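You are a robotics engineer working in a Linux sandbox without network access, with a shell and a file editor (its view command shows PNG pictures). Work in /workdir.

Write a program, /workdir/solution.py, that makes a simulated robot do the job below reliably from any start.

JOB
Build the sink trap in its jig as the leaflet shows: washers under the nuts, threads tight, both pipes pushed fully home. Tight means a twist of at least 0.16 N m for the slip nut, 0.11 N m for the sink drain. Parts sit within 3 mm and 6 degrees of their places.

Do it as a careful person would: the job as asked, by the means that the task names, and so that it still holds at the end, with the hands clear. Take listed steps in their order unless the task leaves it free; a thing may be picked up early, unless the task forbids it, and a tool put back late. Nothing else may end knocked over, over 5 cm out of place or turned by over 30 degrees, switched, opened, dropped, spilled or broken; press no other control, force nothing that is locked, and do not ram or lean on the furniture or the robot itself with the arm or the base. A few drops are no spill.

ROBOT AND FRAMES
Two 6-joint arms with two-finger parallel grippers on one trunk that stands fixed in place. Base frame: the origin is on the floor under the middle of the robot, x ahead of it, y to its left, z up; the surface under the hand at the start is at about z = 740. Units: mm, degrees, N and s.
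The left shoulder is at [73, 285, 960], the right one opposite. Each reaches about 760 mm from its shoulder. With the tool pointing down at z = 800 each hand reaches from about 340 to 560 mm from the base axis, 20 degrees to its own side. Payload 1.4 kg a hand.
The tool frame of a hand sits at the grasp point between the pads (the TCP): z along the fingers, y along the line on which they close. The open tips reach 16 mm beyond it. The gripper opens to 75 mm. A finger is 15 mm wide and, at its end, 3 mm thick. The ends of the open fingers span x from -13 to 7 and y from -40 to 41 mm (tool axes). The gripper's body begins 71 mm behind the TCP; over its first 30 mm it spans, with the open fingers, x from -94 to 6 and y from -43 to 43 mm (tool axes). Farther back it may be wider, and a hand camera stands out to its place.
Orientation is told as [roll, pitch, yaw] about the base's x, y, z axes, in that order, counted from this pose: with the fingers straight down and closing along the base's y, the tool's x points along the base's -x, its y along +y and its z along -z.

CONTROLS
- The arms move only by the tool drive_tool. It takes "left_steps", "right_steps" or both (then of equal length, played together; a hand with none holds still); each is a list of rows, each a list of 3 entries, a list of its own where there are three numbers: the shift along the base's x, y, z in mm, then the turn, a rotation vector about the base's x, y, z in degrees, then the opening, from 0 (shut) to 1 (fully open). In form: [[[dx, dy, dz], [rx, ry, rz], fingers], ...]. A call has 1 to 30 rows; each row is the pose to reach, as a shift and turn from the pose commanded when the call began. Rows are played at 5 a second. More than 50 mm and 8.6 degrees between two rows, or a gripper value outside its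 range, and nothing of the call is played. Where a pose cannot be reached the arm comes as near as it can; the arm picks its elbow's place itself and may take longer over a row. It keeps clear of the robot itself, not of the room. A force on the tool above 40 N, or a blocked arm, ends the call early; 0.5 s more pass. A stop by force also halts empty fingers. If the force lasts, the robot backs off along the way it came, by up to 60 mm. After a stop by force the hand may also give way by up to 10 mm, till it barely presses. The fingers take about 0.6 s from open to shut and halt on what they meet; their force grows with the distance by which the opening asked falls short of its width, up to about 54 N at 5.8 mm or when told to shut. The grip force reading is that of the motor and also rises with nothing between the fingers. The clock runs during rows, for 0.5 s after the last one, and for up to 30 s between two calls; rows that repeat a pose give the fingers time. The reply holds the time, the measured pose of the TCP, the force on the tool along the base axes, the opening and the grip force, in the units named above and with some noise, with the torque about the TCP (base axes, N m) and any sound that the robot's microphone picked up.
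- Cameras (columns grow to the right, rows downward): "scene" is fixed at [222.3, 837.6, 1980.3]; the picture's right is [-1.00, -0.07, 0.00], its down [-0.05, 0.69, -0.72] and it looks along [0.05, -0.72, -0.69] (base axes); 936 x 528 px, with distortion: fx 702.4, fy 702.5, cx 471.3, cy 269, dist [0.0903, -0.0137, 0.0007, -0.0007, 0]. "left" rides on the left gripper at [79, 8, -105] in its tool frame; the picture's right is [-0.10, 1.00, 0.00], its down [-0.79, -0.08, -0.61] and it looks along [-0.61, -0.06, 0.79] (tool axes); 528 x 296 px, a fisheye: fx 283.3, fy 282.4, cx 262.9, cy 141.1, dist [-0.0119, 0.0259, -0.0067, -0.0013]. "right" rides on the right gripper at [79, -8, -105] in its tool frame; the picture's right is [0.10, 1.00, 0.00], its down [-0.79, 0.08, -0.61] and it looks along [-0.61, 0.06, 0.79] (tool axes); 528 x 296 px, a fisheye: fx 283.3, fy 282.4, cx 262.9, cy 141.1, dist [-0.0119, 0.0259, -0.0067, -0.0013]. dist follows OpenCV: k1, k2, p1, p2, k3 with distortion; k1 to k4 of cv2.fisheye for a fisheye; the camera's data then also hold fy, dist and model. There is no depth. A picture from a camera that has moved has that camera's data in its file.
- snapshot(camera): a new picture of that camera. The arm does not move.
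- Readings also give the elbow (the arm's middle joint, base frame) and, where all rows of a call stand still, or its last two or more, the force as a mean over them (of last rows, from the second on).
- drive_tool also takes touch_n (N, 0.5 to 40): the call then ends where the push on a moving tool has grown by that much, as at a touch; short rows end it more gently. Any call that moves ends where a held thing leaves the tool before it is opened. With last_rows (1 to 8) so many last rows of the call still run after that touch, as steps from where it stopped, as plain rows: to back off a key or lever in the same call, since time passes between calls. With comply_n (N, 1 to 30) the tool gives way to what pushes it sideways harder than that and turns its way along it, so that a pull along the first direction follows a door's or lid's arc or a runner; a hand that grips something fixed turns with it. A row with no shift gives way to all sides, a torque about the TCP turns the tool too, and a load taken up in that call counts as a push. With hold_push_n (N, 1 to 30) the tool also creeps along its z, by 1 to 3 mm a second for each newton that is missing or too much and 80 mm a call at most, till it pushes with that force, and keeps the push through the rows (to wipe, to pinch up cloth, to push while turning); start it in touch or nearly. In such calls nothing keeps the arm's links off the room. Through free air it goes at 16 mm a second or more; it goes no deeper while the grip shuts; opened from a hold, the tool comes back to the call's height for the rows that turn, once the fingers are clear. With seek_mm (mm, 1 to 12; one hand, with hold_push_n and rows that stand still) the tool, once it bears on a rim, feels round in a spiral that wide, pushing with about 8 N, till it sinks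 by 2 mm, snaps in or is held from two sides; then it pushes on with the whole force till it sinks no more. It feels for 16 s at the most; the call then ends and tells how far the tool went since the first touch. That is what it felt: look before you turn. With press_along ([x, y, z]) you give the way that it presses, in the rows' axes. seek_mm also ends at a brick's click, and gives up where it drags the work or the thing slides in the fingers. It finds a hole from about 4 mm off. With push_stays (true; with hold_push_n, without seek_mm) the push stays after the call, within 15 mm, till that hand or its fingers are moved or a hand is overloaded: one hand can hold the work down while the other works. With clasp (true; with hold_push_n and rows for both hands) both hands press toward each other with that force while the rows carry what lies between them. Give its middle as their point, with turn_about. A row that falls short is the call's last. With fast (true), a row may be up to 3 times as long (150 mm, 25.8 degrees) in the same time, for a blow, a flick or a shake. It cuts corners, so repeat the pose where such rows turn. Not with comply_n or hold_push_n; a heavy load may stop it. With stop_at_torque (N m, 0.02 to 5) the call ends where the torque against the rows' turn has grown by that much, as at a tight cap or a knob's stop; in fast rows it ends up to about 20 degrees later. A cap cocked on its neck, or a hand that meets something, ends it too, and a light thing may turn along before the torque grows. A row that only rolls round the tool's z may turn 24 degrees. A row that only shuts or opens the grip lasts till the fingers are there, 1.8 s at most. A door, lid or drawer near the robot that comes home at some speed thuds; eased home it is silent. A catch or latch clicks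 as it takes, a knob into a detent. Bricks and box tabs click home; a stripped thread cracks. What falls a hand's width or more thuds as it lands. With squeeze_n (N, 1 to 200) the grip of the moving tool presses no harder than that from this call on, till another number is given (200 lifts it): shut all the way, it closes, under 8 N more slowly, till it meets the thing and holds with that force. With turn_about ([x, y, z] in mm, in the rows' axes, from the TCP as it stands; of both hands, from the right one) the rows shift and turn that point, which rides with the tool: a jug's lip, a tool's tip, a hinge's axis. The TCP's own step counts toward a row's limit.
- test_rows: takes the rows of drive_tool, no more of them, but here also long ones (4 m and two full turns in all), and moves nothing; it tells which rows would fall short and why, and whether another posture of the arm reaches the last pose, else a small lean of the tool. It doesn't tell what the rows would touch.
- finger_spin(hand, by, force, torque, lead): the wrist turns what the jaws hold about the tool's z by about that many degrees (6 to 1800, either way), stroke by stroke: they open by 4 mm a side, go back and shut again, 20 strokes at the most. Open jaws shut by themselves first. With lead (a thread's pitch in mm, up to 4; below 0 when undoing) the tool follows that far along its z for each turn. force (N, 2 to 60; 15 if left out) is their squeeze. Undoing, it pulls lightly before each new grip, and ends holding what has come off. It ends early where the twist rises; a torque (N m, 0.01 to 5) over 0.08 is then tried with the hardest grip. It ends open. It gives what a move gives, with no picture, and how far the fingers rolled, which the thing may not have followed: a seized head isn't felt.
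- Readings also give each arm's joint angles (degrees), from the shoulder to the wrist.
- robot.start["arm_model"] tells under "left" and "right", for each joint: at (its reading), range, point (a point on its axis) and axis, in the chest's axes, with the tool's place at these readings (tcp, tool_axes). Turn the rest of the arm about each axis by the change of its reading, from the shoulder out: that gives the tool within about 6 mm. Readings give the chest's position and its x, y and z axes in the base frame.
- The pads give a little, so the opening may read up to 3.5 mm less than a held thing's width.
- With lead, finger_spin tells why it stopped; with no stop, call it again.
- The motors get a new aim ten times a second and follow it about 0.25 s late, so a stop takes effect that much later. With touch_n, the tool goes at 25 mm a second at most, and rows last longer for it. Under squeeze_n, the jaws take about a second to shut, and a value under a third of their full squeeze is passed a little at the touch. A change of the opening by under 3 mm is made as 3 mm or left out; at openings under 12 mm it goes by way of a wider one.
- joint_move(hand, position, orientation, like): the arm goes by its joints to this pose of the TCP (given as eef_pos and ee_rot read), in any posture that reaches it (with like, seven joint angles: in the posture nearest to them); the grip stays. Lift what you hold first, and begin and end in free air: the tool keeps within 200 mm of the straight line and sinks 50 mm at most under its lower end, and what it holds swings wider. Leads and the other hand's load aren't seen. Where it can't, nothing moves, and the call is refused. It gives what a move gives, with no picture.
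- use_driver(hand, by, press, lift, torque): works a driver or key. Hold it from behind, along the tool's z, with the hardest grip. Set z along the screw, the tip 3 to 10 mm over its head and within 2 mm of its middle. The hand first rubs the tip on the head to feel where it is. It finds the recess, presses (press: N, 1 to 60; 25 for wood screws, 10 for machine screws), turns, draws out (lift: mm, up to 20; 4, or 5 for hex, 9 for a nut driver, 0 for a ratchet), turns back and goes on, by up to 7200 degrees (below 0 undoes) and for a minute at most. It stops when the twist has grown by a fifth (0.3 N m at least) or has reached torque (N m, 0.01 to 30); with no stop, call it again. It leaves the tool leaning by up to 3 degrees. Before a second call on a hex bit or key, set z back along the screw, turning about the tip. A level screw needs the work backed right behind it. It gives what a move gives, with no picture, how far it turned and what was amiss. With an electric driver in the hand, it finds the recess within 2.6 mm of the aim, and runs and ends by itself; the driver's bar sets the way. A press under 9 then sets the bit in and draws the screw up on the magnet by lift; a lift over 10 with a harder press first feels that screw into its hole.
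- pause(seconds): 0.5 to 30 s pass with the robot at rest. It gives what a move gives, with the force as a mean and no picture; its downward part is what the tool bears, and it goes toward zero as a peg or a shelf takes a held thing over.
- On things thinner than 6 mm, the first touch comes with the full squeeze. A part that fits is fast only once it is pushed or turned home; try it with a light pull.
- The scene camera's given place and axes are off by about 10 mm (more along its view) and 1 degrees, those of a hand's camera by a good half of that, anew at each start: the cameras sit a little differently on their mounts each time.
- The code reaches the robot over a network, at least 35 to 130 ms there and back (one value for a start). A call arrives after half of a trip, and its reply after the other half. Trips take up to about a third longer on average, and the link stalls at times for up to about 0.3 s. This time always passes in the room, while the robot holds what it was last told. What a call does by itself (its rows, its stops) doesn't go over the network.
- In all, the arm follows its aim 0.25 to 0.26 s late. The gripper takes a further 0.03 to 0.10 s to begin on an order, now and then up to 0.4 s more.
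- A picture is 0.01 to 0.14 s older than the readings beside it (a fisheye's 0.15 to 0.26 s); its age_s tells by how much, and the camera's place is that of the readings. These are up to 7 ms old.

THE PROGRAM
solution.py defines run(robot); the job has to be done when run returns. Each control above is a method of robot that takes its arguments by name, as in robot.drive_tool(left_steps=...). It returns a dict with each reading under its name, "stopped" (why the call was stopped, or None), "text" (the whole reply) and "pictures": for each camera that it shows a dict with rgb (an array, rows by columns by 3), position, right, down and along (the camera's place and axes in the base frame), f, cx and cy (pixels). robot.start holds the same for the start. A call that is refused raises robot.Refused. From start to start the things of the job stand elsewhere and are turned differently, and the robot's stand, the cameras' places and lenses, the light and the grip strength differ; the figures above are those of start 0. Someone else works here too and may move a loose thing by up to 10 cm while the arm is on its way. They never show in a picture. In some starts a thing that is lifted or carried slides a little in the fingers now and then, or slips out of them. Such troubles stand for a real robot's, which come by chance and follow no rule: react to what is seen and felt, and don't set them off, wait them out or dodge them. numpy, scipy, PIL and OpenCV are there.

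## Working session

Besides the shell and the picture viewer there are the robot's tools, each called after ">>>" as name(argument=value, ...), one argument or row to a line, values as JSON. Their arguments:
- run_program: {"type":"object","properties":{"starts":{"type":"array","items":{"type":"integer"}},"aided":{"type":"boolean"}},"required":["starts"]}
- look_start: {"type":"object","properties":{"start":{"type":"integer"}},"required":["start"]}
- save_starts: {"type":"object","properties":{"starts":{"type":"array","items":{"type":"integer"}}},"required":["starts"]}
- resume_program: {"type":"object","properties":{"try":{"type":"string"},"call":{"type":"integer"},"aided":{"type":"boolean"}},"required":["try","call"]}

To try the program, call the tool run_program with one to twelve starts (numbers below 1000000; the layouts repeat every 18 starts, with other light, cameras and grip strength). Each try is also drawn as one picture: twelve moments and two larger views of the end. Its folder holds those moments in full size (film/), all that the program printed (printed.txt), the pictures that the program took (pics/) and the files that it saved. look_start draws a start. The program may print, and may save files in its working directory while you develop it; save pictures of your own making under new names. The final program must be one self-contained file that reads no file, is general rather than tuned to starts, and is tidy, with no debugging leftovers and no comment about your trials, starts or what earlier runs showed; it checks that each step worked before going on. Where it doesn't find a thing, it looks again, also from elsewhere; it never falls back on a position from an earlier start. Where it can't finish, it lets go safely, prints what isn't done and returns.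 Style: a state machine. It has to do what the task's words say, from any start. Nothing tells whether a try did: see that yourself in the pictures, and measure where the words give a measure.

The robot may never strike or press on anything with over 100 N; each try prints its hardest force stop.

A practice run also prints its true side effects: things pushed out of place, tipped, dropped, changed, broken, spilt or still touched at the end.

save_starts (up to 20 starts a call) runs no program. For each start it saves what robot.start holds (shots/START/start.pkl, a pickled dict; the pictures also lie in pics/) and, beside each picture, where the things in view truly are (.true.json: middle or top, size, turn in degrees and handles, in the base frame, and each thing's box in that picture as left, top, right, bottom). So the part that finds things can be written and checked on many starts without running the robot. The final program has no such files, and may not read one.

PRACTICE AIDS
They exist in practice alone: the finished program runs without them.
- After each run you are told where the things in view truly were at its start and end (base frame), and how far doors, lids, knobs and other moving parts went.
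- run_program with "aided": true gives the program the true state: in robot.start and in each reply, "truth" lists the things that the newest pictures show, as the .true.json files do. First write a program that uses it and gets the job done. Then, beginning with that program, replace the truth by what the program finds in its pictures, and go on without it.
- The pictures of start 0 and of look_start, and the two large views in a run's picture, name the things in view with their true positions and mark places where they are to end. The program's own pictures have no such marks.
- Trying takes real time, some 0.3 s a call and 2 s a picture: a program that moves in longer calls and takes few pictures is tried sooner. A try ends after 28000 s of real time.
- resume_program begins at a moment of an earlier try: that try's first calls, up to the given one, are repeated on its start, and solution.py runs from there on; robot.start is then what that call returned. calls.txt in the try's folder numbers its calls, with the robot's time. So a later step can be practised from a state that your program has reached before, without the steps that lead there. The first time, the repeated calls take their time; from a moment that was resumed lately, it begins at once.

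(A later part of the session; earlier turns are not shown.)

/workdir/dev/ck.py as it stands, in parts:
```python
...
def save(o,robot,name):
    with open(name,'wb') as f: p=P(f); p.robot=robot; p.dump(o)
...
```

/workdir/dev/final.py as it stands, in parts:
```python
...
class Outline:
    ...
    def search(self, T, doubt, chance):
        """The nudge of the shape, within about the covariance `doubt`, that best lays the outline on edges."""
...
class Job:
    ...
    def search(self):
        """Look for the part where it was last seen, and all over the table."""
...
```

```bash
cd /workdir; sed -n 290,540p src/q_mate.py; cat src/o_gauge.py
```

```text
    def tool_at(self, spin=0.0):
        return self.part.pose @ rot_z(spin) @ self.grip

    def swing_to(self, spin, force=None):
        checked(self.arm.glide(self.tool_at(spin), 16.0, inv(self.grip)[:3, 3], force), 'turning the ' + self.part.name)

    def come(self):
        """Bring the open hand round the part: straight, if it is close by and nothing is in the way."""
        bench, arm = self.bench, self.arm
        for hand in bench.arms:
            if self.part.distance(apply(hand.tool(), [PAD]))[0] < 35:
                hand.grip(min(hand.opening + self.PLAY, FULL_OPENING))
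                way = arm.links.joints(np.array([blend(hand.tool(), self.tool_at(), share) for share in np.linspace(0.2, 1, 8)]))
                balls = arm_balls(arm, way, hand_balls(arm.side, self.width + self.PLAY))
                if hand is arm and joint_margin(way).min() > 2 and gaps(balls, bench.obstacles(arm)).min() > 1.0:
                    return
                checked(hand.glide(drawn_back(hand.tool())), 'leaving the ' + self.part.name)
        bench.park(arm.other)
        stand_off(bench, Move('hold', arm, self.tool_at(), opening=self.width + self.PLAY))
        self.gauge.look(True)
        checked(arm.glide(drawn_back(self.tool_at(), 20)), 'reaching for the ' + self.part.name)
        arm.settle(drawn_back(self.tool_at(), 20), Aim(PAD, arm.tool()[:3, 2], across=2.5, along=4.0, tilt=3.0))
        self.gauge.look()

    def take_hold(self, squeeze, spin=0.0):
        arm = self.arm
        arm.grip(self.width + self.PLAY)
        self.swing_to(spin)
        if self.gauge.look(True)[self.part] < 0.3 and self.part in self.gauge.in_view:
            raise Trouble('the %s is not to be seen between the fingers' % self.part.name)
        arm.settle(self.tool_at(spin), Aim(PAD, across=2.5, along=2.0, tilt=3.0, spin=10.0 if self.part.is_round else 2.0), tries=5)
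        arm.grip(0.0, squeeze)
        if not max(self.width - 7, 1.5) < arm.opening < self.width + 4:
            raise Trouble('the fingers did not close on the ' + self.part.name)

    def turn(self, stroke, squeeze, push):
        """Make one stroke down the thread. Returns the twist that it took."""
        self.take_hold(squeeze)
        for spin in np.linspace(0, -stroke, (stroke + 49) // 50 + 1)[1:]:
            self.swing_to(spin, -push * UP)
            twist = self.arm.torque[2]
            note('log', 'stroke', spin, 'depth', self.part.misfit()[0], 'twist', self.arm.torque[2], 'w', self.arm.opening)
            if twist > self.FIRM:
                break
        self.arm.relax()
        return twist

    def screw_down(self):
        """Turn the part, with a squeeze under which the fingers slip on a tight one. Returns whether it has got tight."""
        twists = self.part.twists
        for turned in range(0, 1700 + 4 * self.stroke, self.stroke):
            firm = [twist for twist in twists[-4:] if twist > self.FIRM]
            if len(firm) == 4 or (len(firm) > 1 and max(firm) > self.TIGHT):
                return True
            if firm:
                twists.append(self.turn(20, 17.0 * 1.3 ** (len(firm) - 1), 0.0))
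            else:
                twists.append(self.turn(self.stroke, 17.0, 2.5 * (turned < 500 or self.part.misfit()[0] < -4)))
        return False

    def screw_off(self):
        """Undo all strokes that were made, and one more. The fingers stay shut on the part."""
        for _ in range(len(self.part.twists) + 1):
            self.take_hold(35.0, -self.stroke)
            self.swing_to(0.0)
            self.arm.relax()
            note('log', 'undone', self.part.misfit()[0])
        self.look()

    def watch_roll(self):
        """The bend rolls in the jig when the hand moves what is fixed to it; work out how far it has."""
        centre, axis = apply(self.bend.pose, self.bend.pivot), self.bench.jig.pose[:3, 1]
        levers = [apply(tool, PAD) - centre for tool in (self.tool_at(), self.arm.tool())]
        self.bend.pose = about(centre, swing(*(levers if self.part.is_round else np.cross(levers, axis)))) @ self.bend.pose
        self.look()

    def look(self):
        """Look at the part while the fingers are shut on it."""
        self.gauge.look(True)
        self.grip = inv(self.part.pose) @ self.arm.tool()

    def align(self):
        """Turn the part about its axis till it points the right way, with more twist whenever it hardly follows."""
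        arm, part, twist, before = self.arm, self.part, 0.0, np.inf
        for _ in range(8):
            spin = as_nudge(inv(part.place) @ part.local)[5]
            note('log', 'spin', spin)
            if abs(spin) < 0.8:
                break
            twist, before = twist + 0.14 * (spin / before > 0.75), spin
            if twist and abs(spin) < 5:
                arm.play(np.linspace(arm.command, arm.pressing(part.pose[:3, 3], 0 * UP, -np.sign(spin) * twist * UP), 3)[1:])
                arm.relax()
            else:
                arm.settle(self.tool_at(-spin), Aim(inv(self.grip)[:3, 3], across=1.0, along=2.0, tilt=2.0, spin=0.6), tries=4)
            part.pose = spun(part.pose, arm.tool() @ inv(self.grip))
            self.watch_roll()

    def push(self):
        """Push the part down ever harder, the hardest pushes only briefly. Returns whether it has snapped home."""
        arm, part = self.arm, self.part
        for force in np.arange(4.0, 41.0, 4.0):
            snapped = any('snap' in hand.heard for hand in self.bench.arms)
            command = arm.pressing(apply(part.pose, 15 * UP), -force * part.pose[:3, 2])
            if arm.can_keep(command):
                arm.play(np.linspace(arm.command, command, 4)[1:])
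            elif not snapped:
                arm.play([command, command, arm.command], rest=0)
            note('log', 'push', force, arm.can_keep(command), arm.force.round(0), arm.torque, part.misfit()[0], difference(self.tool_at(), arm.tool()).round(1))
            if snapped:
                break
            if force in (8.0, 16.0):
                self.watch_roll()
        arm.relax(rows=5)
        if any('snap' in hand.heard for hand in self.bench.arms):
            part.make_fast()
        self.watch_roll()
        return part.fast

    def straighten(self):
        """Stand the trap upright in the jig."""
        arm, bend = self.arm, self.bend
        for _ in range(4):
            righting = np.cross(UP, self.bench.jig.pose[:3, :2] @ self.bench.righting())
            note('log', 'roll', righting @ self.bench.jig.pose[:3, :2])
            if norm(righting if self.part.is_round else righting @ self.bench.jig.pose[:3, 1]) < 0.6:
                break
            goal = about(apply(bend.pose, bend.pivot), turn(righting)) @ arm.tool()
            arm.settle(goal, Aim(PAD, across=0.8, along=1.0, tilt=2.0), tries=5)
            self.watch_roll()

    def shove(self, lean):
        """Tip the trap with one open finger, toward a direction by as many degrees as that is long.

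        The wrist would give way first, so the push is raised whenever a tap gets the hand hardly any farther.
        """
        arm, way, centre = self.arm, unit(lean), apply(self.bend.pose, self.bend.pivot)
        self.swing_to(0.0)
        self.gauge.look()
        tipping = about(centre, turn(np.cross(UP, lean)))
        goal = shift((arm.opening - self.width) / 2 * way) @ tipping @ self.tool_at()
        aim, force, before = Aim(PAD, way, across=2.0, along=0.6), 0.0, np.inf
        while force < 3.0:
            miss, point = aim.miss(arm.tool(), goal)
            left = miss[:3] @ way
            note('log', 'shove', left, force, miss.round(1))
            if left < 0.5:
                break
            force, before = force + 0.25 * (before - left < 0.3 * min(left, 4.0)), min(before, left)
            miss[:3] -= max(left - 4.0, 0) * way
            checked(arm.tap(arm.best_change(miss, point, aim.weights), arm.load_for(point, force * way), free=False), 'righting the trap')
        arm.relax()
        self.bend.pose = tipping @ self.bend.pose
        checked(arm.glide(shift(-5 * way) @ arm.tool()), 'leaving the ' + self.part.name)

    def slide(self, distance):
        """Move the part along its way in."""
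        arm, part = self.arm, self.part
        way, before = part.pose[:3, :3] @ part.way, apply(arm.tool(), PAD)
        arm.settle(shift(distance * way) @ arm.tool(), Aim(PAD, way, across=1.0, along=0.4, tilt=2.0))
        part.pose = shift((apply(arm.tool(), PAD) - before) @ way * way) @ part.pose
        note('log', 'slid', distance, (apply(arm.tool(), PAD) - before) @ way)

    def take_out(self):
        """Count the part as being in the hand again, and draw it out of the trap."""
        arm, part = self.arm, self.part
        away = -(part.run + part.misfit()[0]) * part.goal()[:3, :3] @ part.way
        part.mark(False, part.pose)
        part.twists = []
        arm.held, arm.hold, arm.width = part, inv(arm.tool()) @ part.pose, self.width
        checked(arm.glide(shift(away) @ arm.tool(), pace=6), 'taking out the ' + part.name)

    def let_go(self):
        self.arm.grip(self.width + self.PLAY)
        checked(self.arm.glide(drawn_back(self.arm.tool())), 'leaving the ' + self.part.name)
        self.gauge.look(True)


def take_grasp(bench, part, squeeze, to_put_back=False):
    grasp = Grasp.best(bench, part, to_put_back=to_put_back)
    grasp.come()
    grasp.take_hold(squeeze)
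    grasp.look()
    return grasp


def watch(bench, part, doubt):
    """Look at a fitted part till it has been seen from two sides. Returns the share of the views that showed it."""
    if not part.could_be_there():
        part.local = likeness(part, part.place, part.local)
    eyes, seen, local = [], 0, part.local
    for _ in range(4):
        arm = bench.aim_at(part.middle, eyes, max(170.0, 2.7 * part.shape.radius))
        if arm is not None:
            eyes.append((arm.tool() @ arm.seat)[:3, 3])
            if Gauge(bench, arm, part, doubt * 0.6 ** seen).look()[part] > 0.45 and part.could_be_there():
                seen, local = seen + 1, part.local
            note('watched', part, seen)
            part.local = local
        if seen == 2:
            break
    return seen / max(len(eyes), 1)


def find_askew(bench, part):
    """Look for a ring that may lie at any slant in its place, or stand on edge. Returns whether it was found there."""
    def match(pose):
        return sum(silhouette_match(p, part, inv(p.pose) @ pose, in_camera(p, others), 8.0)[0] for p in pictures)

    place, others = apply(part.goal(), part.shape.middle), [other for other in bench.parts if other.fitted and not other.is_soft]
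    pictures = bench.look_at(place, 3)
    guesses = [shift(place + 4 * UP) @ rot_z(yaw) @ rot_x(tilt) @ shift(-part.shape.middle)
               for tilt in range(5, 90, 10) for yaw in range(0, 360, 15)]
    score, pose = max((bench.judge(part, guess, pictures, 8.0) for guess in sorted(guesses, key=match)[-4:]), key=lambda one: one[0])
    note('log', 'askew', score, angle_between(pose[:3, 2], UP), heading(pose[:3, 2]))
    if score > 0.5:
        part.pose = pose
    return score > 0.5


def watch_flange(bench, flange):
    """Find where on its pipe the flange hangs, from views square to the pipe. Returns whether it was to be seen."""
    pipe, depths = flange.base, np.arange(-36, 40, 0.4)
    places, eyes, matches = flange.place @ shift([-FLANGE_PLAY, 0, 0] + np.outer(depths, flange.way)), [], []
    flange.local = places[np.argmin(np.abs(depths - flange.misfit()[0]))]
    for _ in range(5):
        arm = bench.aim_at(apply(flange.goal(), flange.shape.middle), eyes, square_to=flange.goal()[:3, 2])
        if arm is None:
            continue
        eyes.append((arm.tool() @ arm.seat)[:3, 3])
        gauge = Gauge(bench, arm, flange, DROPPED)
        if gauge.look(True)[pipe] < 0.45:
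            continue
        seen = inv(arm.tool() @ arm.seat) @ pipe.pose
        outlines = [Outline(gauge.picture, FLANGE, seen @ place, [(WALL_ARM, seen)]) for place in places]
        if np.median([outline.count for outline in outlines]) > 40:
            matches.append([outline.match_at(seen @ place, np.zeros((1, 2)))[0] * (outline.count > 20)
                            for outline, place in zip(outlines, places)])
            match = np.mean(matches, 0)
            best = np.argmax(match)
            flange.local = places[best]
            note('log', 'flange', depths[np.argmax(matches[-1])], depths[best], match[best], match[np.abs(depths - depths[best]) > 3].max())
            note('watched', flange, len(matches))
            if len(matches) > 1 and match[best] > max(0.45, match[np.abs(depths - depths[best]) > 3].max() + 0.1):
                return True
    if matches:
        flange.local = places[best]
    return bool(matches) and match[best] > 0.45


# ---------------------------------------------------------------- watching a hand at work

LOOSE = np.array([4.0, 4.0, 1.0, 1.2, 1.2, 3.0])  # doubts about a pose: shift, then turn
DROPPED = np.array([1.5, 1.5, 2.5, 4.0, 4.0, 1.5])
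HANDED = np.array([4.0, 4.0, 4.0, 2.0, 2.0, 2.0])
GRIPPED = np.array([1.5, 0.3, 1.5, 0.7, 3.0, 0.7])
SQUASHED = np.array([0.0, 0.5, 0.0, 2.5, 0.0, 2.5])
SLID = np.array([5.0, 0.5, 5.0, 2.0, 10.0, 2.0])


class Gauge:
    """Follows, picture by picture, how a hand and the part in it stand toward a target.

    It corrects the arm's joint angles, the pose of the part in the hand, and those of the target and all it sits on.
    """
    DRIFT = np.array([0.2, 0.25, 0.25, 0.5, 0.5, 0.5])

    def __init__(self, bench, arm, target=None, doubt=None, in_hand=GRIPPED):
        self.bench, self.arm, self.target = bench, arm, target
        self.doubts = {arm.held: np.maximum(in_hand, arm.held.is_soft * SQUASHED)} if arm.held else {}
        while isinstance(target, Part):
            self.doubts[target] = doubt if target is self.target and doubt is not None else target.play
            target = target.base if target.fitted else None
        self.first_doubt = np.diag(np.concatenate([self.DRIFT, *self.doubts.values()]) ** 2)
        self.doubt, self.support, self.in_view, self.picture = self.first_doubt, {}, {}, None

    def watched(self):
        standing = [self.bench.jig] + [part for part in self.bench.parts if part.fitted]
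        return list(dict.fromkeys((standing if self.target in standing else []) + list(self.doubts)))

    def pose_of(self, thing, nudges):
        """A thing's pose once the nudges are made; a held thing's is in the tool's frame."""
        T = nudges.get(thing, IDENTITY)
        if thing is self.arm.held:
            return about(np.array(TIP), T) @ self.arm.hold
        if isinstance(thing, Part) and thing.fitted:
            return self.pose_of(thing.base, nudges) @ thing.local @ about(thing.pivot, T)
        return about(thing.middle, T) @ thing.pose

    def sees_trap(self):
        """Whether the last picture bore out as much of the trap as it should have shown, or else of the jig."""
        standing = [thing for thing in self.in_view if isinstance(thing, Part) and thing.fitted] or set(self.in_view) & {self.bench.jig}
        return sum(self.in_view[thing] * (self.support[thing] - 0.45) for thing in standing) >= 0

    def look(self, touched=False):
        """Take a picture and learn from it. Returns the share of each thing's outline that it bears out."""
        arm, watched, bend = self.arm, self.watched(), self.bench.parts[0]
        for thing in self.doubts:
            thing.rein_in()
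        picture = self.picture = self.bench.look(arm)
        q = arm.true_joints(picture.q, picture.lead)
        screens = in_camera(picture, self.bench.screens(arm, *watched))

        def nudges_of(x):
            return dict(zip(self.doubts, map(nudge, x[6:].reshape(-1, 6))))

        def poses_of(x):
            into, nudges = inv(arm.links.tool(q + x[:6]) @ arm.seat), nudges_of(x)
            return [(inv(arm.seat) if thing is arm.held else into) @ self.pose_of(thing, nudges) for thing in watched]

        def outlines_at(x):
            placed = [(thing.shape, T) for thing, T in zip(watched, poses_of(x))]
            return [Outline(picture, *one, screens + [other for other in placed if other is not one]) for one in placed]

        def attempt(x, reaches, forgetting):
            prior = np.linalg.inv(self.doubt + forgetting * self.first_doubt)
            x, _ = fit(poses_of, outlines_at(x), prior, reaches, x)
            outlines = outlines_at(x)
            x, information = fit(poses_of, outlines, prior, (2, 2), x)
            return {thing: outline.support(T) for thing, outline, T in zip(watched, outlines, poses_of(x))}, x, information, outlines

        def merit(found):
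            support, _, _, outlines = found
            weights = [np.sqrt(outline.count) * (1.0 if thing in self.doubts else 0.5) + 1e-6 for thing, outline in zip(watched, outlines)]
            return np.average(list(support.values()), weights=weights)

        best = attempt(np.zeros(len(self.doubt)), (4, 3), 0.6 if touched else 0.06)
        if bend.done and bend in self.doubts and (touched or merit(best) < 0.85):  # the bend may have rolled
            rolls = np.array([-ROLL, 0, ROLL]) - bend.deviation()[4]
            found = max((attempt(roll * np.eye(len(self.doubt))[-2], (4, 3), 0.6) for roll in rolls if abs(roll) > 1.5), key=merit)
            if merit(found) > merit(best) + (0.0 if touched else 0.03):
                note('rolled', touched, merit(best), merit(found), found[1][-2] - best[1][-2])
                best = found
        for width in (1.0, 4.0, 2.0):
            weak = [thing for thing in (self.target, arm.held) if thing and best[0][thing] < 0.9 * max(self.support.get(thing, 1.0), 0.8)]
            if weak:
                outlines = [outline if thing in weak else None for thing, outline in zip(watched, outlines_at(best[1]))]
                found = attempt(sought(poses_of, outlines, width * self.first_doubt, best[1], self.bench.chance), (3,), width)
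                jump = found[1] - best[1]
                if merit(found) > merit(best) + 0.03 + 0.004 * jump @ np.linalg.solve(self.first_doubt, jump):
                    best = found
        self.support, x, information, outlines = best
        self.in_view = {thing: outline.count for thing, outline in zip(watched, outlines) if outline.count > 20}
        note('gauge', self, picture, outlines, poses_of(x), x)
        self.doubt, arm.drift = np.linalg.inv(information), arm.drift + x[:6]
        for thing, pose in reversed([(thing, self.pose_of(thing, nudges_of(x))) for thing in self.doubts]):
            if thing is arm.held:
                arm.hold = pose
            else:
                thing.pose = pose
        return self.support
```

```bash
cd /workdir; cat src/k_parts.py; cat dev/t25.py; grep -h -E "lean|examined|inspect" runs/077_start18[0-3]/log.txt | tail -80 | cut -c1-260
```

```text
# ---------------------------------------------------------------- the parts, how they can be held and where they go

CORNER, TIP, HEEL, PAD = (4.0, 0, 12.5), (1.5, 0, 10.5), (-2.5, 0, 11.0), (-1.0, 0, 6.0)  # points of the finger pads, in the tool's frame
FINGERTIP = (1.5, 0, 15.0)
SINK_MOUTH, WALL_MOUTH = np.array([-40.0, 0, 130.0]), np.array([40.0, 0, 110.0])  # in the bend's frame
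SOCKET_DEPTH = 28.0
FLANGE_PLAY = 1.6  # by which the flange's hole is wider in radius than the pipe
ROLL = 4.5  # degrees by which the bend can roll in the jig, either way
ROCKING = ((-0.55, 0.1), (-0.25, 0.25))  # degrees lost when the trap has been tipped along or across the jig, backward or forward
CRADLED, DROPPED_IN, SCREWED_ON, PUSHED_IN, SLID_ON = range(5)


class Part(Thing):
    """A part of the trap. It is gripped across its round stretches: (frame with z along the axis, width, pad point, cost)."""

    def __init__(self, name, shape, colour, weight, tilts, stretches, is_round=True, squeeze=200.0, passable=True):
        self.weight, self.squeeze, self.passable = weight, squeeze, passable
        self.fitted = self.fast = self.done = False
        self.last_seen, self.seal, self.twists = None, None, []
        super().__init__(name, shape, colour, tilts, is_round)
        self.leeway = 1.6 if passable else 0.8
        self.spins = rot_z(np.arange(0.0, 360.0, 10.0 if is_round else 360.0))
        leans = np.arange(-180.0, 180.0, 7.5 if is_round else 15.0)
        turns = outward(*[a.ravel() for a in np.meshgrid([0.0] if is_round else np.arange(0.0, 360.0, 15.0), leans)])
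        grips = np.vstack([frame @ turns @ shift(-np.array(pad)) for frame, width, pad, cost in stretches])
        widths, costs = np.repeat([(width, cost) for frame, width, pad, cost in stretches], len(turns), 0).T
        free = np.zeros(len(grips), bool)
        for width, side in itertools.product(set(widths), (-1, 1)):
            balls = moved_balls(grips[widths == width], hand_balls(side, width + 4))
            free[widths == width] = ((shape.distance(balls[..., :3]) - balls[..., 3]).min(1) > 0.8) & (free[widths == width] | (side < 0))
        self.grips, self.widths, self.grip_costs = grips[free], widths[free], costs[free]

    def goes(self, how, base, place, way=(0, 0, -1), entry=10.0, mouth=(0, 0, 0), sight=12.0, turned=IDENTITY,
             play=(0.2, 0.2, 0.8, 0.4, 0.4, 0.5), pivot=0.0):
        """It belongs at `place` in the frame of `base`, and goes in for `entry` mm along `way`, in its own frame.

        mouth is its point that is steered, and the camera has to see `sight` mm beyond that. The hand that fits it must
        also be able to hold it `turned`.
        Once fitted it may still shift, and turn about a pivot at this height, by about `play`.
        """
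        self.base, self.place, self.way, self.entry, self.run = base, place, np.array(way, float), entry, entry + 14.0
        self.how, self.mouth, self.turned, self.play, self.pivot = how, np.array(mouth, float), turned, np.array(play), pivot * UP
        self.in_sight = self.mouth + sight * self.way
        return self

    @property
    def pose(self):
        """A fitted part goes along with its base."""
        return self.base.pose @ self.local if self.fitted else self.local

    @pose.setter
    def pose(self, T):
        self.local = inv(self.base.pose) @ T if self.fitted else T

    def mark(self, fitted, pose):
        self.fitted = fitted
        self.pose = pose

    def lose(self, point):
        self.mark(False, None)
        self.done = False
        self.last_seen = np.array([point[0], point[1], TABLE_Z + 20])

    def make_fast(self):
        """It has been pushed or screwed home, so all but its spin is known."""
        self.local, self.fast, self.play = spun(self.place, self.local), True, self.play * [0.3, 0.3, 0.3, 0.3, 0.3, 1]

    def deviation(self):
        """The nudge, about its pivot, by which it differs from its place."""
        return as_nudge(shift(-self.pivot) @ inv(likeness(self, self.place, self.local)) @ self.local @ shift(self.pivot))

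    def rein_in(self):
        """What sits in the jig or is fast cannot stray far, so draw its supposed pose back toward its place."""
        if self.fast or (self.done and self.how == CRADLED):
            limits = np.array([0.4, 0.4, 0.6, 0.7, 0.7, 180] if self.fast else [0.8, 0.8, 0.8, 2.0, ROLL + 0.7, 1.0])
            self.local = likeness(self, self.place, self.local) @ about(self.pivot, nudge(np.clip(self.deviation(), -limits, limits)))

    def misfit(self):
        """How far it is from its place: along its way in, across that, and in degrees."""
        miss, turns = np.split(self.deviation(), 2)
        return miss @ self.way, norm(np.cross(miss, self.way)), norm(turns)

    def sits_right(self):
        """Whether a part that has only been set down is in its place. Chrome shows its height better than its tilt."""
        along, across, angle = self.misfit()
        if self.colour == CHROME:
            return abs(along) < 3.0 and across < 5.5 and (along > -1.5 or angle < 5.5)
        return abs(along) < 2.7 and across < 2.7 and angle < (7.0 if self.how == CRADLED else 5.5)

    def could_be_there(self):
        """Whether a part that has been put into the trap can have come to rest as it is supposed to."""
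        along, across, angle = self.misfit()
        if self.how in (CRADLED, SLID_ON):
            return across < 3.5 or self.how == CRADLED
        return along < 3.5 and (across < 8 and angle < 35 if self.how == DROPPED_IN else across < 3.5 and angle < 12)

    def goal(self):
        """Its pose in the finished trap."""
        return (self.base.goal() if isinstance(self.base, Part) and not self.base.fitted else self.base.pose) @ self.place


def likeness(part, pose, like):
    """A part's pose; a round part's is spun to be like another."""
    return spun(pose, like) if part.is_round else pose


def make_parts(jig):
    """The parts in the leaflet's order."""
    def at(z, x=0.0):
        return shift(x, 0, z)

    bend = Part('trap bend', BEND, WHITE, 0.8, (87, -87), is_round=False,
                stretches=[(at(117, -40), 43, PAD, 0), (at(97, 40), 43, PAD, 0), (at(80, -40), 35, PAD, 0), (at(66, 40), 35, PAD, 5)])
    bend.goes(CRADLED, jig, at(11.7), entry=60, mouth=(0, 0, 75), sight=60, play=(0.5, 0.5, 0.3, 1.0, 1.8, 0.6), pivot=57.5)
    washers = [Part('slip washer', WASHER, BLUE, 0.0, (0,), [(at(7.5), 38, CORNER, 0)], squeeze=5.0, passable=False)
               .goes(DROPPED_IN, bend, shift(mouth - 3 * UP), entry=3) for mouth in (SINK_MOUTH, WALL_MOUTH)]
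    nuts = [Part('slip nut', NUT, WHITE, 0.1, (0, 180, 90), [(at(11), 51, TIP, 0)])
            .goes(SCREWED_ON, bend, shift(mouth - 11 * UP), entry=17, turned=rot_z(-50)) for mouth in (SINK_MOUTH, WALL_MOUTH)]
    tailpiece = Part('tailpiece', TAILPIECE, CHROME, 0.6, (90, 79, 0),
                     [(at(z), 32, PAD, 0) for z in (12, 30, 55, 72)] + [(at(35), 32, TIP, 40)])
    tailpiece.goes(PUSHED_IN, bend, shift(SINK_MOUTH - SOCKET_DEPTH * UP), entry=SOCKET_DEPTH + 9, turned=at(40) @ rot_y(-10),
                   sight=25, play=(0.2, 0.2, 0.5, 0.7, 0.7, 0.5), pivot=20)
    arm = Part('wall arm', WALL_ARM, WHITE, 0.5, (-90, 90), is_round=False,
               stretches=[(at(47), 32, TIP, 0)] + [(at(75, x) @ rot_y(90), 32, PAD, 0.1 * x) for x in (45, 85, 125)])
    arm.goes(PUSHED_IN, bend, shift(WALL_MOUTH - SOCKET_DEPTH * UP), entry=SOCKET_DEPTH + 9, turned=at(40) @ rot_y(10),
             play=(0.2, 0.2, 0.5, 0.7, 0.7, 1.5), pivot=20)
    flange = Part('wall flange', FLANGE, CHROME, 0.3, (0, 180), [(at(6.3), 58, CORNER, 10), (at(3.5), 58, PAD, 0)])
    flange.goes(SLID_ON, arm, at(75, 128) @ rot_y(-90), way=(0, 0, 1), entry=43, mouth=(0, 0, 16), play=(0.4, 0.4, 1.2, 1.5, 1.5, 0.5))
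    by_wall = [(shift(0, side * r, z), 2 * (16 - r), pad, 6 * (pad is TIP))
               for side in (-1, 1) for r, z, pad in ((11.8, 11.3, TIP), (12.5, 9.3, CORNER))]
    gasket = Part('gasket', GASKET, RED, 0.0, (0, 180), by_wall, squeeze=5.0, passable=False)
    gasket.goes(DROPPED_IN, tailpiece, at(85 - 7.3), entry=7.3)
    drain = Part('sink drain', DRAIN, CHROME, 0.6, (0, 180, 76),
                 [(at(38), 58, PAD, 0), (at(38), 58, TIP, 8), (at(36.5), 58, CORNER, 35), (at(38), 58, HEEL, 40), (at(14), 40, PAD, 20)])
    drain.goes(SCREWED_ON, tailpiece, at(74), entry=13.5, turned=rot_z(-50))
    strainer = Part('strainer', STRAINER, CHROME, 0.2, (0, 35, 69), [(at(27), 12.6, TIP, 0)], passable=False)
    strainer.goes(DROPPED_IN, drain, at(39 - 12), entry=12)
    nuts[0].seal, nuts[1].seal, drain.seal = *washers, gasket
    return [bend, *washers, *nuts, tailpiece, arm, flange, gasket, drain, strainer]
import numpy as np
# true end positions as reported: bend, yaw of the jig, then flange, wall arm, drain, strainer
R={210:((510,-25),-90,(510,-188,907),(510,-135,879),(510,14,947),(510,14,971)),
211:((510,-125),-90,(513,-287,908),(512,-235,879),(512,-86,947),(511,-85,971)),
212:((510,-25),-90,(511,-185,909),(511,-135,880),(511,15,947),(511,15,970)),
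213:((510,-25),-90,(510,-186,908),(510,-135,880),(510,15,947),(509,15,970)),
215:((378.9,-413.7),-135,(268,-528,910),(303,-492,881),(410,-385,946),(410,-386,970)),
216:((343.3,-449.3),-135,(234,-564,910),(268,-528,881),(375,-422,946),(376,-423,970)),
217:((510,-25),-90,(511,-186,909),(510,-135,880),(508,15,947),None),
218:((510,75),-90,(513,-85,909),(512,-34,880),(511,116,947),(511,116,970)),
219:((510,25),-90,(508,-134,909),(509,-84,881),(510,66,947),(510,66,970)),
220:((510,75),-90,(510,-84,908),(510,-35,880),(511,115,947),(511,115,970)),
221:((560,25),-90,(561,-134,908),(561,-85,880),(562,65,947),(563,65,970))}
for s,(c,yaw,*P) in R.items():
    u=np.array([np.cos(np.radians(yaw)),np.sin(np.radians(yaw))]); v=np.array([-u[1],u[0]]); out=[]
    for name,p,x,z in zip(('flange','arm','drain','strainer'),P,(160,110,-40,-40),(909,880,947,970.5)):
        if p is None: out.append(name+' not listed'); continue
        d=np.array(p[:2])-c-x*u; out.append('%s %.1f (along %+.1f across %+.1f)'%(name,np.linalg.norm([*d,p[2]-z]),d@u,d@v))
    print(s,'; '.join(out))
2090 STATE inspect strainer t=3566 cpu=397
2099 lean [3.91 1.66]
2119 STATE inspect trap bend t=3614 cpu=403
2128 lean [-2.37  0.4 ]
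2150 STATE inspect trap bend t=3664 cpu=410
2159 lean [-0.41  0.96]
2176 STATE inspect trap bend t=3712 cpu=416
2184 lean [-1.16 -1.43]
2209 STATE inspect trap bend t=3765 cpu=427
2219 lean [ 0.7  -1.48]
2239 STATE inspect trap bend t=3824 cpu=436
2282 STATE inspect wall flange t=3915 cpu=461
1353 STATE inspect strainer t=2435 cpu=280
1363 lean [-2.12  1.65]
1382 STATE inspect trap bend t=2480 cpu=285
1395 lean [0.23 1.71]
1414 STATE inspect trap bend t=2539 cpu=294
1425 lean [-0.68 -0.61]
1443 STATE inspect trap bend t=2590 cpu=300
1482 STATE inspect wall flange t=2680 cpu=315
1394 STATE inspect strainer t=2331 cpu=281
1403 lean [3.64 1.23]
1426 STATE inspect trap bend t=2387 cpu=286
1436 lean [-0.34  1.47]
1454 STATE inspect trap bend t=2432 cpu=292
1494 STATE inspect wall flange t=2516 cpu=308
```

```bash
cd /workdir; sed -n '/STATE inspect strainer/,$p' runs/077_start180/log.txt | cut -c1-230 | head -220
```

```text
(no output)
```

```bash
cd /workdir; ls runs/079_start216 runs/079_start216/film; ls runs/079_start216/pics | tail -5; wc -l runs/079_start216/calls.txt; tail -150 runs/079_start216/calls.txt | cut -c1-150 | awk '{print}' | head -20; cat runs/079_start216/printed.txt
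```

```text
runs/079_start216:
calls.txt
film
film.png
pics
printed.txt
solution.py

runs/079_start216/film:
00_0s.png
01_52s.png
02_120s.png
03_194s.png
04_349s.png
05_543s.png
06_833s.png
07_1081s.png
08_1341s.png
09_1570s.png
10_1930s.png
11_2317s.png
992_right.png
996_right.json
996_right.png
997_right.json
997_right.png
1274 runs/079_start216/calls.txt
1125 2033.4 s drive_tool
1126 2035.6 s drive_tool
1127 2038.5 s drive_tool
1128 2039.5 s drive_tool
1129 2040.9 s drive_tool
1130 2043.7 s drive_tool
1131 2043.7 s snapshot
1132 2046.6 s drive_tool
1133 2048.4 s drive_tool
1134 2049.3 s drive_tool
1135 2050.5 s drive_tool
1136 2052.3 s drive_tool
1137 2052.3 s snapshot
1138 2055.0 s drive_tool
1139 2056.8 s drive_tool
1140 2057.8 s drive_tool
1141 2059.2 s drive_tool
1142 2061.6 s drive_tool
1143 2061.6 s snapshot
1144 2064.1 s drive_tool
The trap bend is in place.
The slip washer is in place.
The slip washer is in place.
The slip nut is in place.
The slip washer is in place.
The slip nut is in place.
The tailpiece is in place.
The wall arm is in place.
The wall flange is in place.
The gasket is in place.
The sink drain is in place.
The strainer is in place.
The wall flange is in place.
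The trap is built.
```

View /workdir/runs/079_start217/film.png

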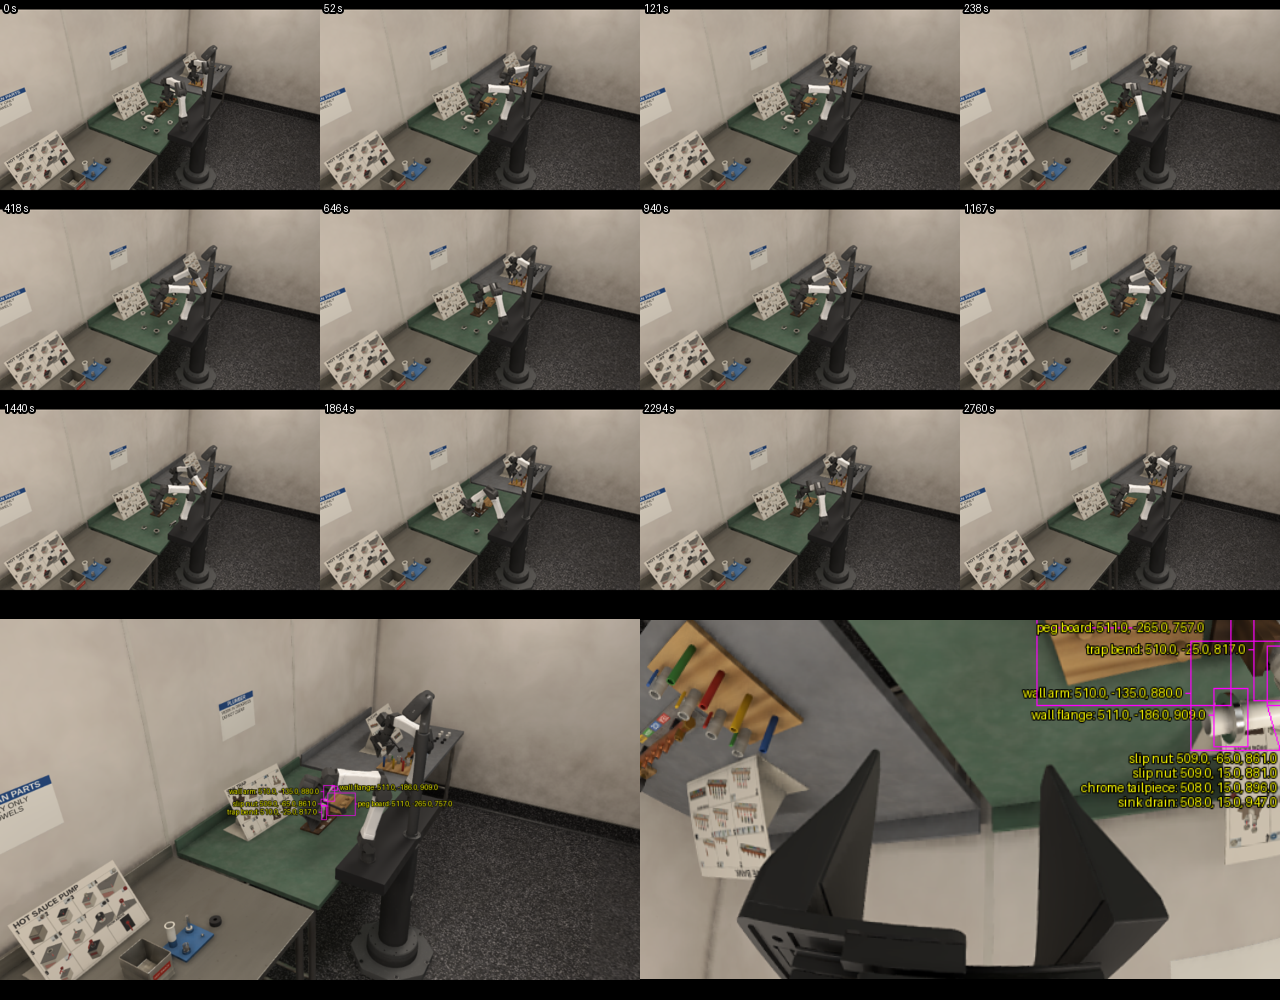

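```bash
cd /workdir; ls runs/079_start217/pics | sort -n | tail -12; ls runs/079_start216/pics | sort -n | tail -40 | grep png | tr '\n' ' '; ls runs/077_start180; grep -n "inspect" runs/077_start180/log.txt | head; python - <<'E'
from PIL import Image
import glob,re
def last(run,n):
    f=sorted(glob.glob('runs/%s/pics/*.png'%run),key=lambda s:int(re.search(r'/(\d+)_',s).group(1)))
    return f[-n:]
fs=last('079_start217',6)
W=Image.new('RGB',(528*3,296*2))
for i,f in enumerate(fs): W.paste(Image.open(f),(528*(i%3),296*(i//3)))
W.save('/tmp/l217.png'); print(fs)
E
```

```text
1670_right.json
1670_right.png
1672_right.json
1672_right.png
1675_right.json
1675_right.png
1678_right.json
1678_right.png
1681_right.json
1681_right.png
1683_right.json
1683_right.png
1273_right.png 1275_right.png 1292_right.png 1295_right.png 1297_right.png 1300_right.png 1303_right.png 1306_right.png 1308_right.png 1312_right.png 1314_right.png 1319_right.png 1322_right.png 1324_right.png 1326_right.png 1328_right.png 1330_right.png 1333_right.png 1336_right.png 1338_right.png calls.txt
ck_0_survey.pkl
ck_1079_recover.pkl
ck_1080_examine.pkl
ck_1090_give_up.pkl
ck_1092_finish.pkl
ck_133_choose.pkl
ck_133_foresee.pkl
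ck_133_handle.pkl
ck_133_plan.pkl
ck_149_handle.pkl
ck_149_plan.pkl
ck_171_bring.pkl
ck_171_plan.pkl
ck_175_cradle.pkl
ck_195_examine.pkl
ck_200_choose.pkl
ck_200_handle.pkl
ck_200_plan.pkl
ck_216_bring.pkl
ck_216_plan.pkl
ck_220_drop_in.pkl
ck_244_examine.pkl
ck_248_choose.pkl
ck_248_handle.pkl
ck_248_plan.pkl
ck_263_bring.pkl
ck_263_plan.pkl
ck_264_recover.pkl
ck_265_plan.pkl
ck_265_search.pkl
ck_358_handle.pkl
ck_358_plan.pkl
ck_373_bring.pkl
ck_373_plan.pkl
ck_377_drop_in.pkl
ck_399_examine.pkl
ck_403_choose.pkl
ck_403_handle.pkl
ck_403_plan.pkl
ck_418_bring.pkl
ck_418_plan.pkl
ck_421_set_on_thread.pkl
ck_443_tighten.pkl
ck_512_choose.pkl
ck_512_examine.pkl
ck_517_choose.pkl
ck_517_handle.pkl
ck_517_plan.pkl
ck_532_bring.pkl
ck_532_plan.pkl
ck_537_set_on_thread.pkl
ck_587_tighten.pkl
ck_670_choose.pkl
ck_670_examine.pkl
ck_670_look_for_thread.pkl
ck_670_plan.pkl
ck_676_handle.pkl
ck_676_plan.pkl
ck_690_handle.pkl
ck_690_plan.pkl
ck_692_recover.pkl
ck_693_plan.pkl
ck_693_search.pkl
ck_73_take_stock.pkl
ck_785_recover.pkl
ck_786_examine.pkl
ck_797_recover.pkl
ck_798_plan.pkl
ck_798_search.pkl
ck_884_recover.pkl
ck_885_examine.pkl
ck_894_recover.pkl
ck_895_plan.pkl
ck_895_search.pkl
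ck_981_recover.pkl
ck_982_examine.pkl
ck_993_recover.pkl
ck_994_plan.pkl
ck_994_search.pkl
film
film.png
g
lag.txt
log.txt
pics
printed.txt
solution.py
['runs/079_start217/pics/1328_left.png', 'runs/079_start217/pics/724_right.png', 'runs/079_start217/pics/871_left.png', 'runs/079_start217/pics/835_right.png', 'runs/079_start217/pics/719_right.png', 'runs/079_start217/pics/238_right.png']
```

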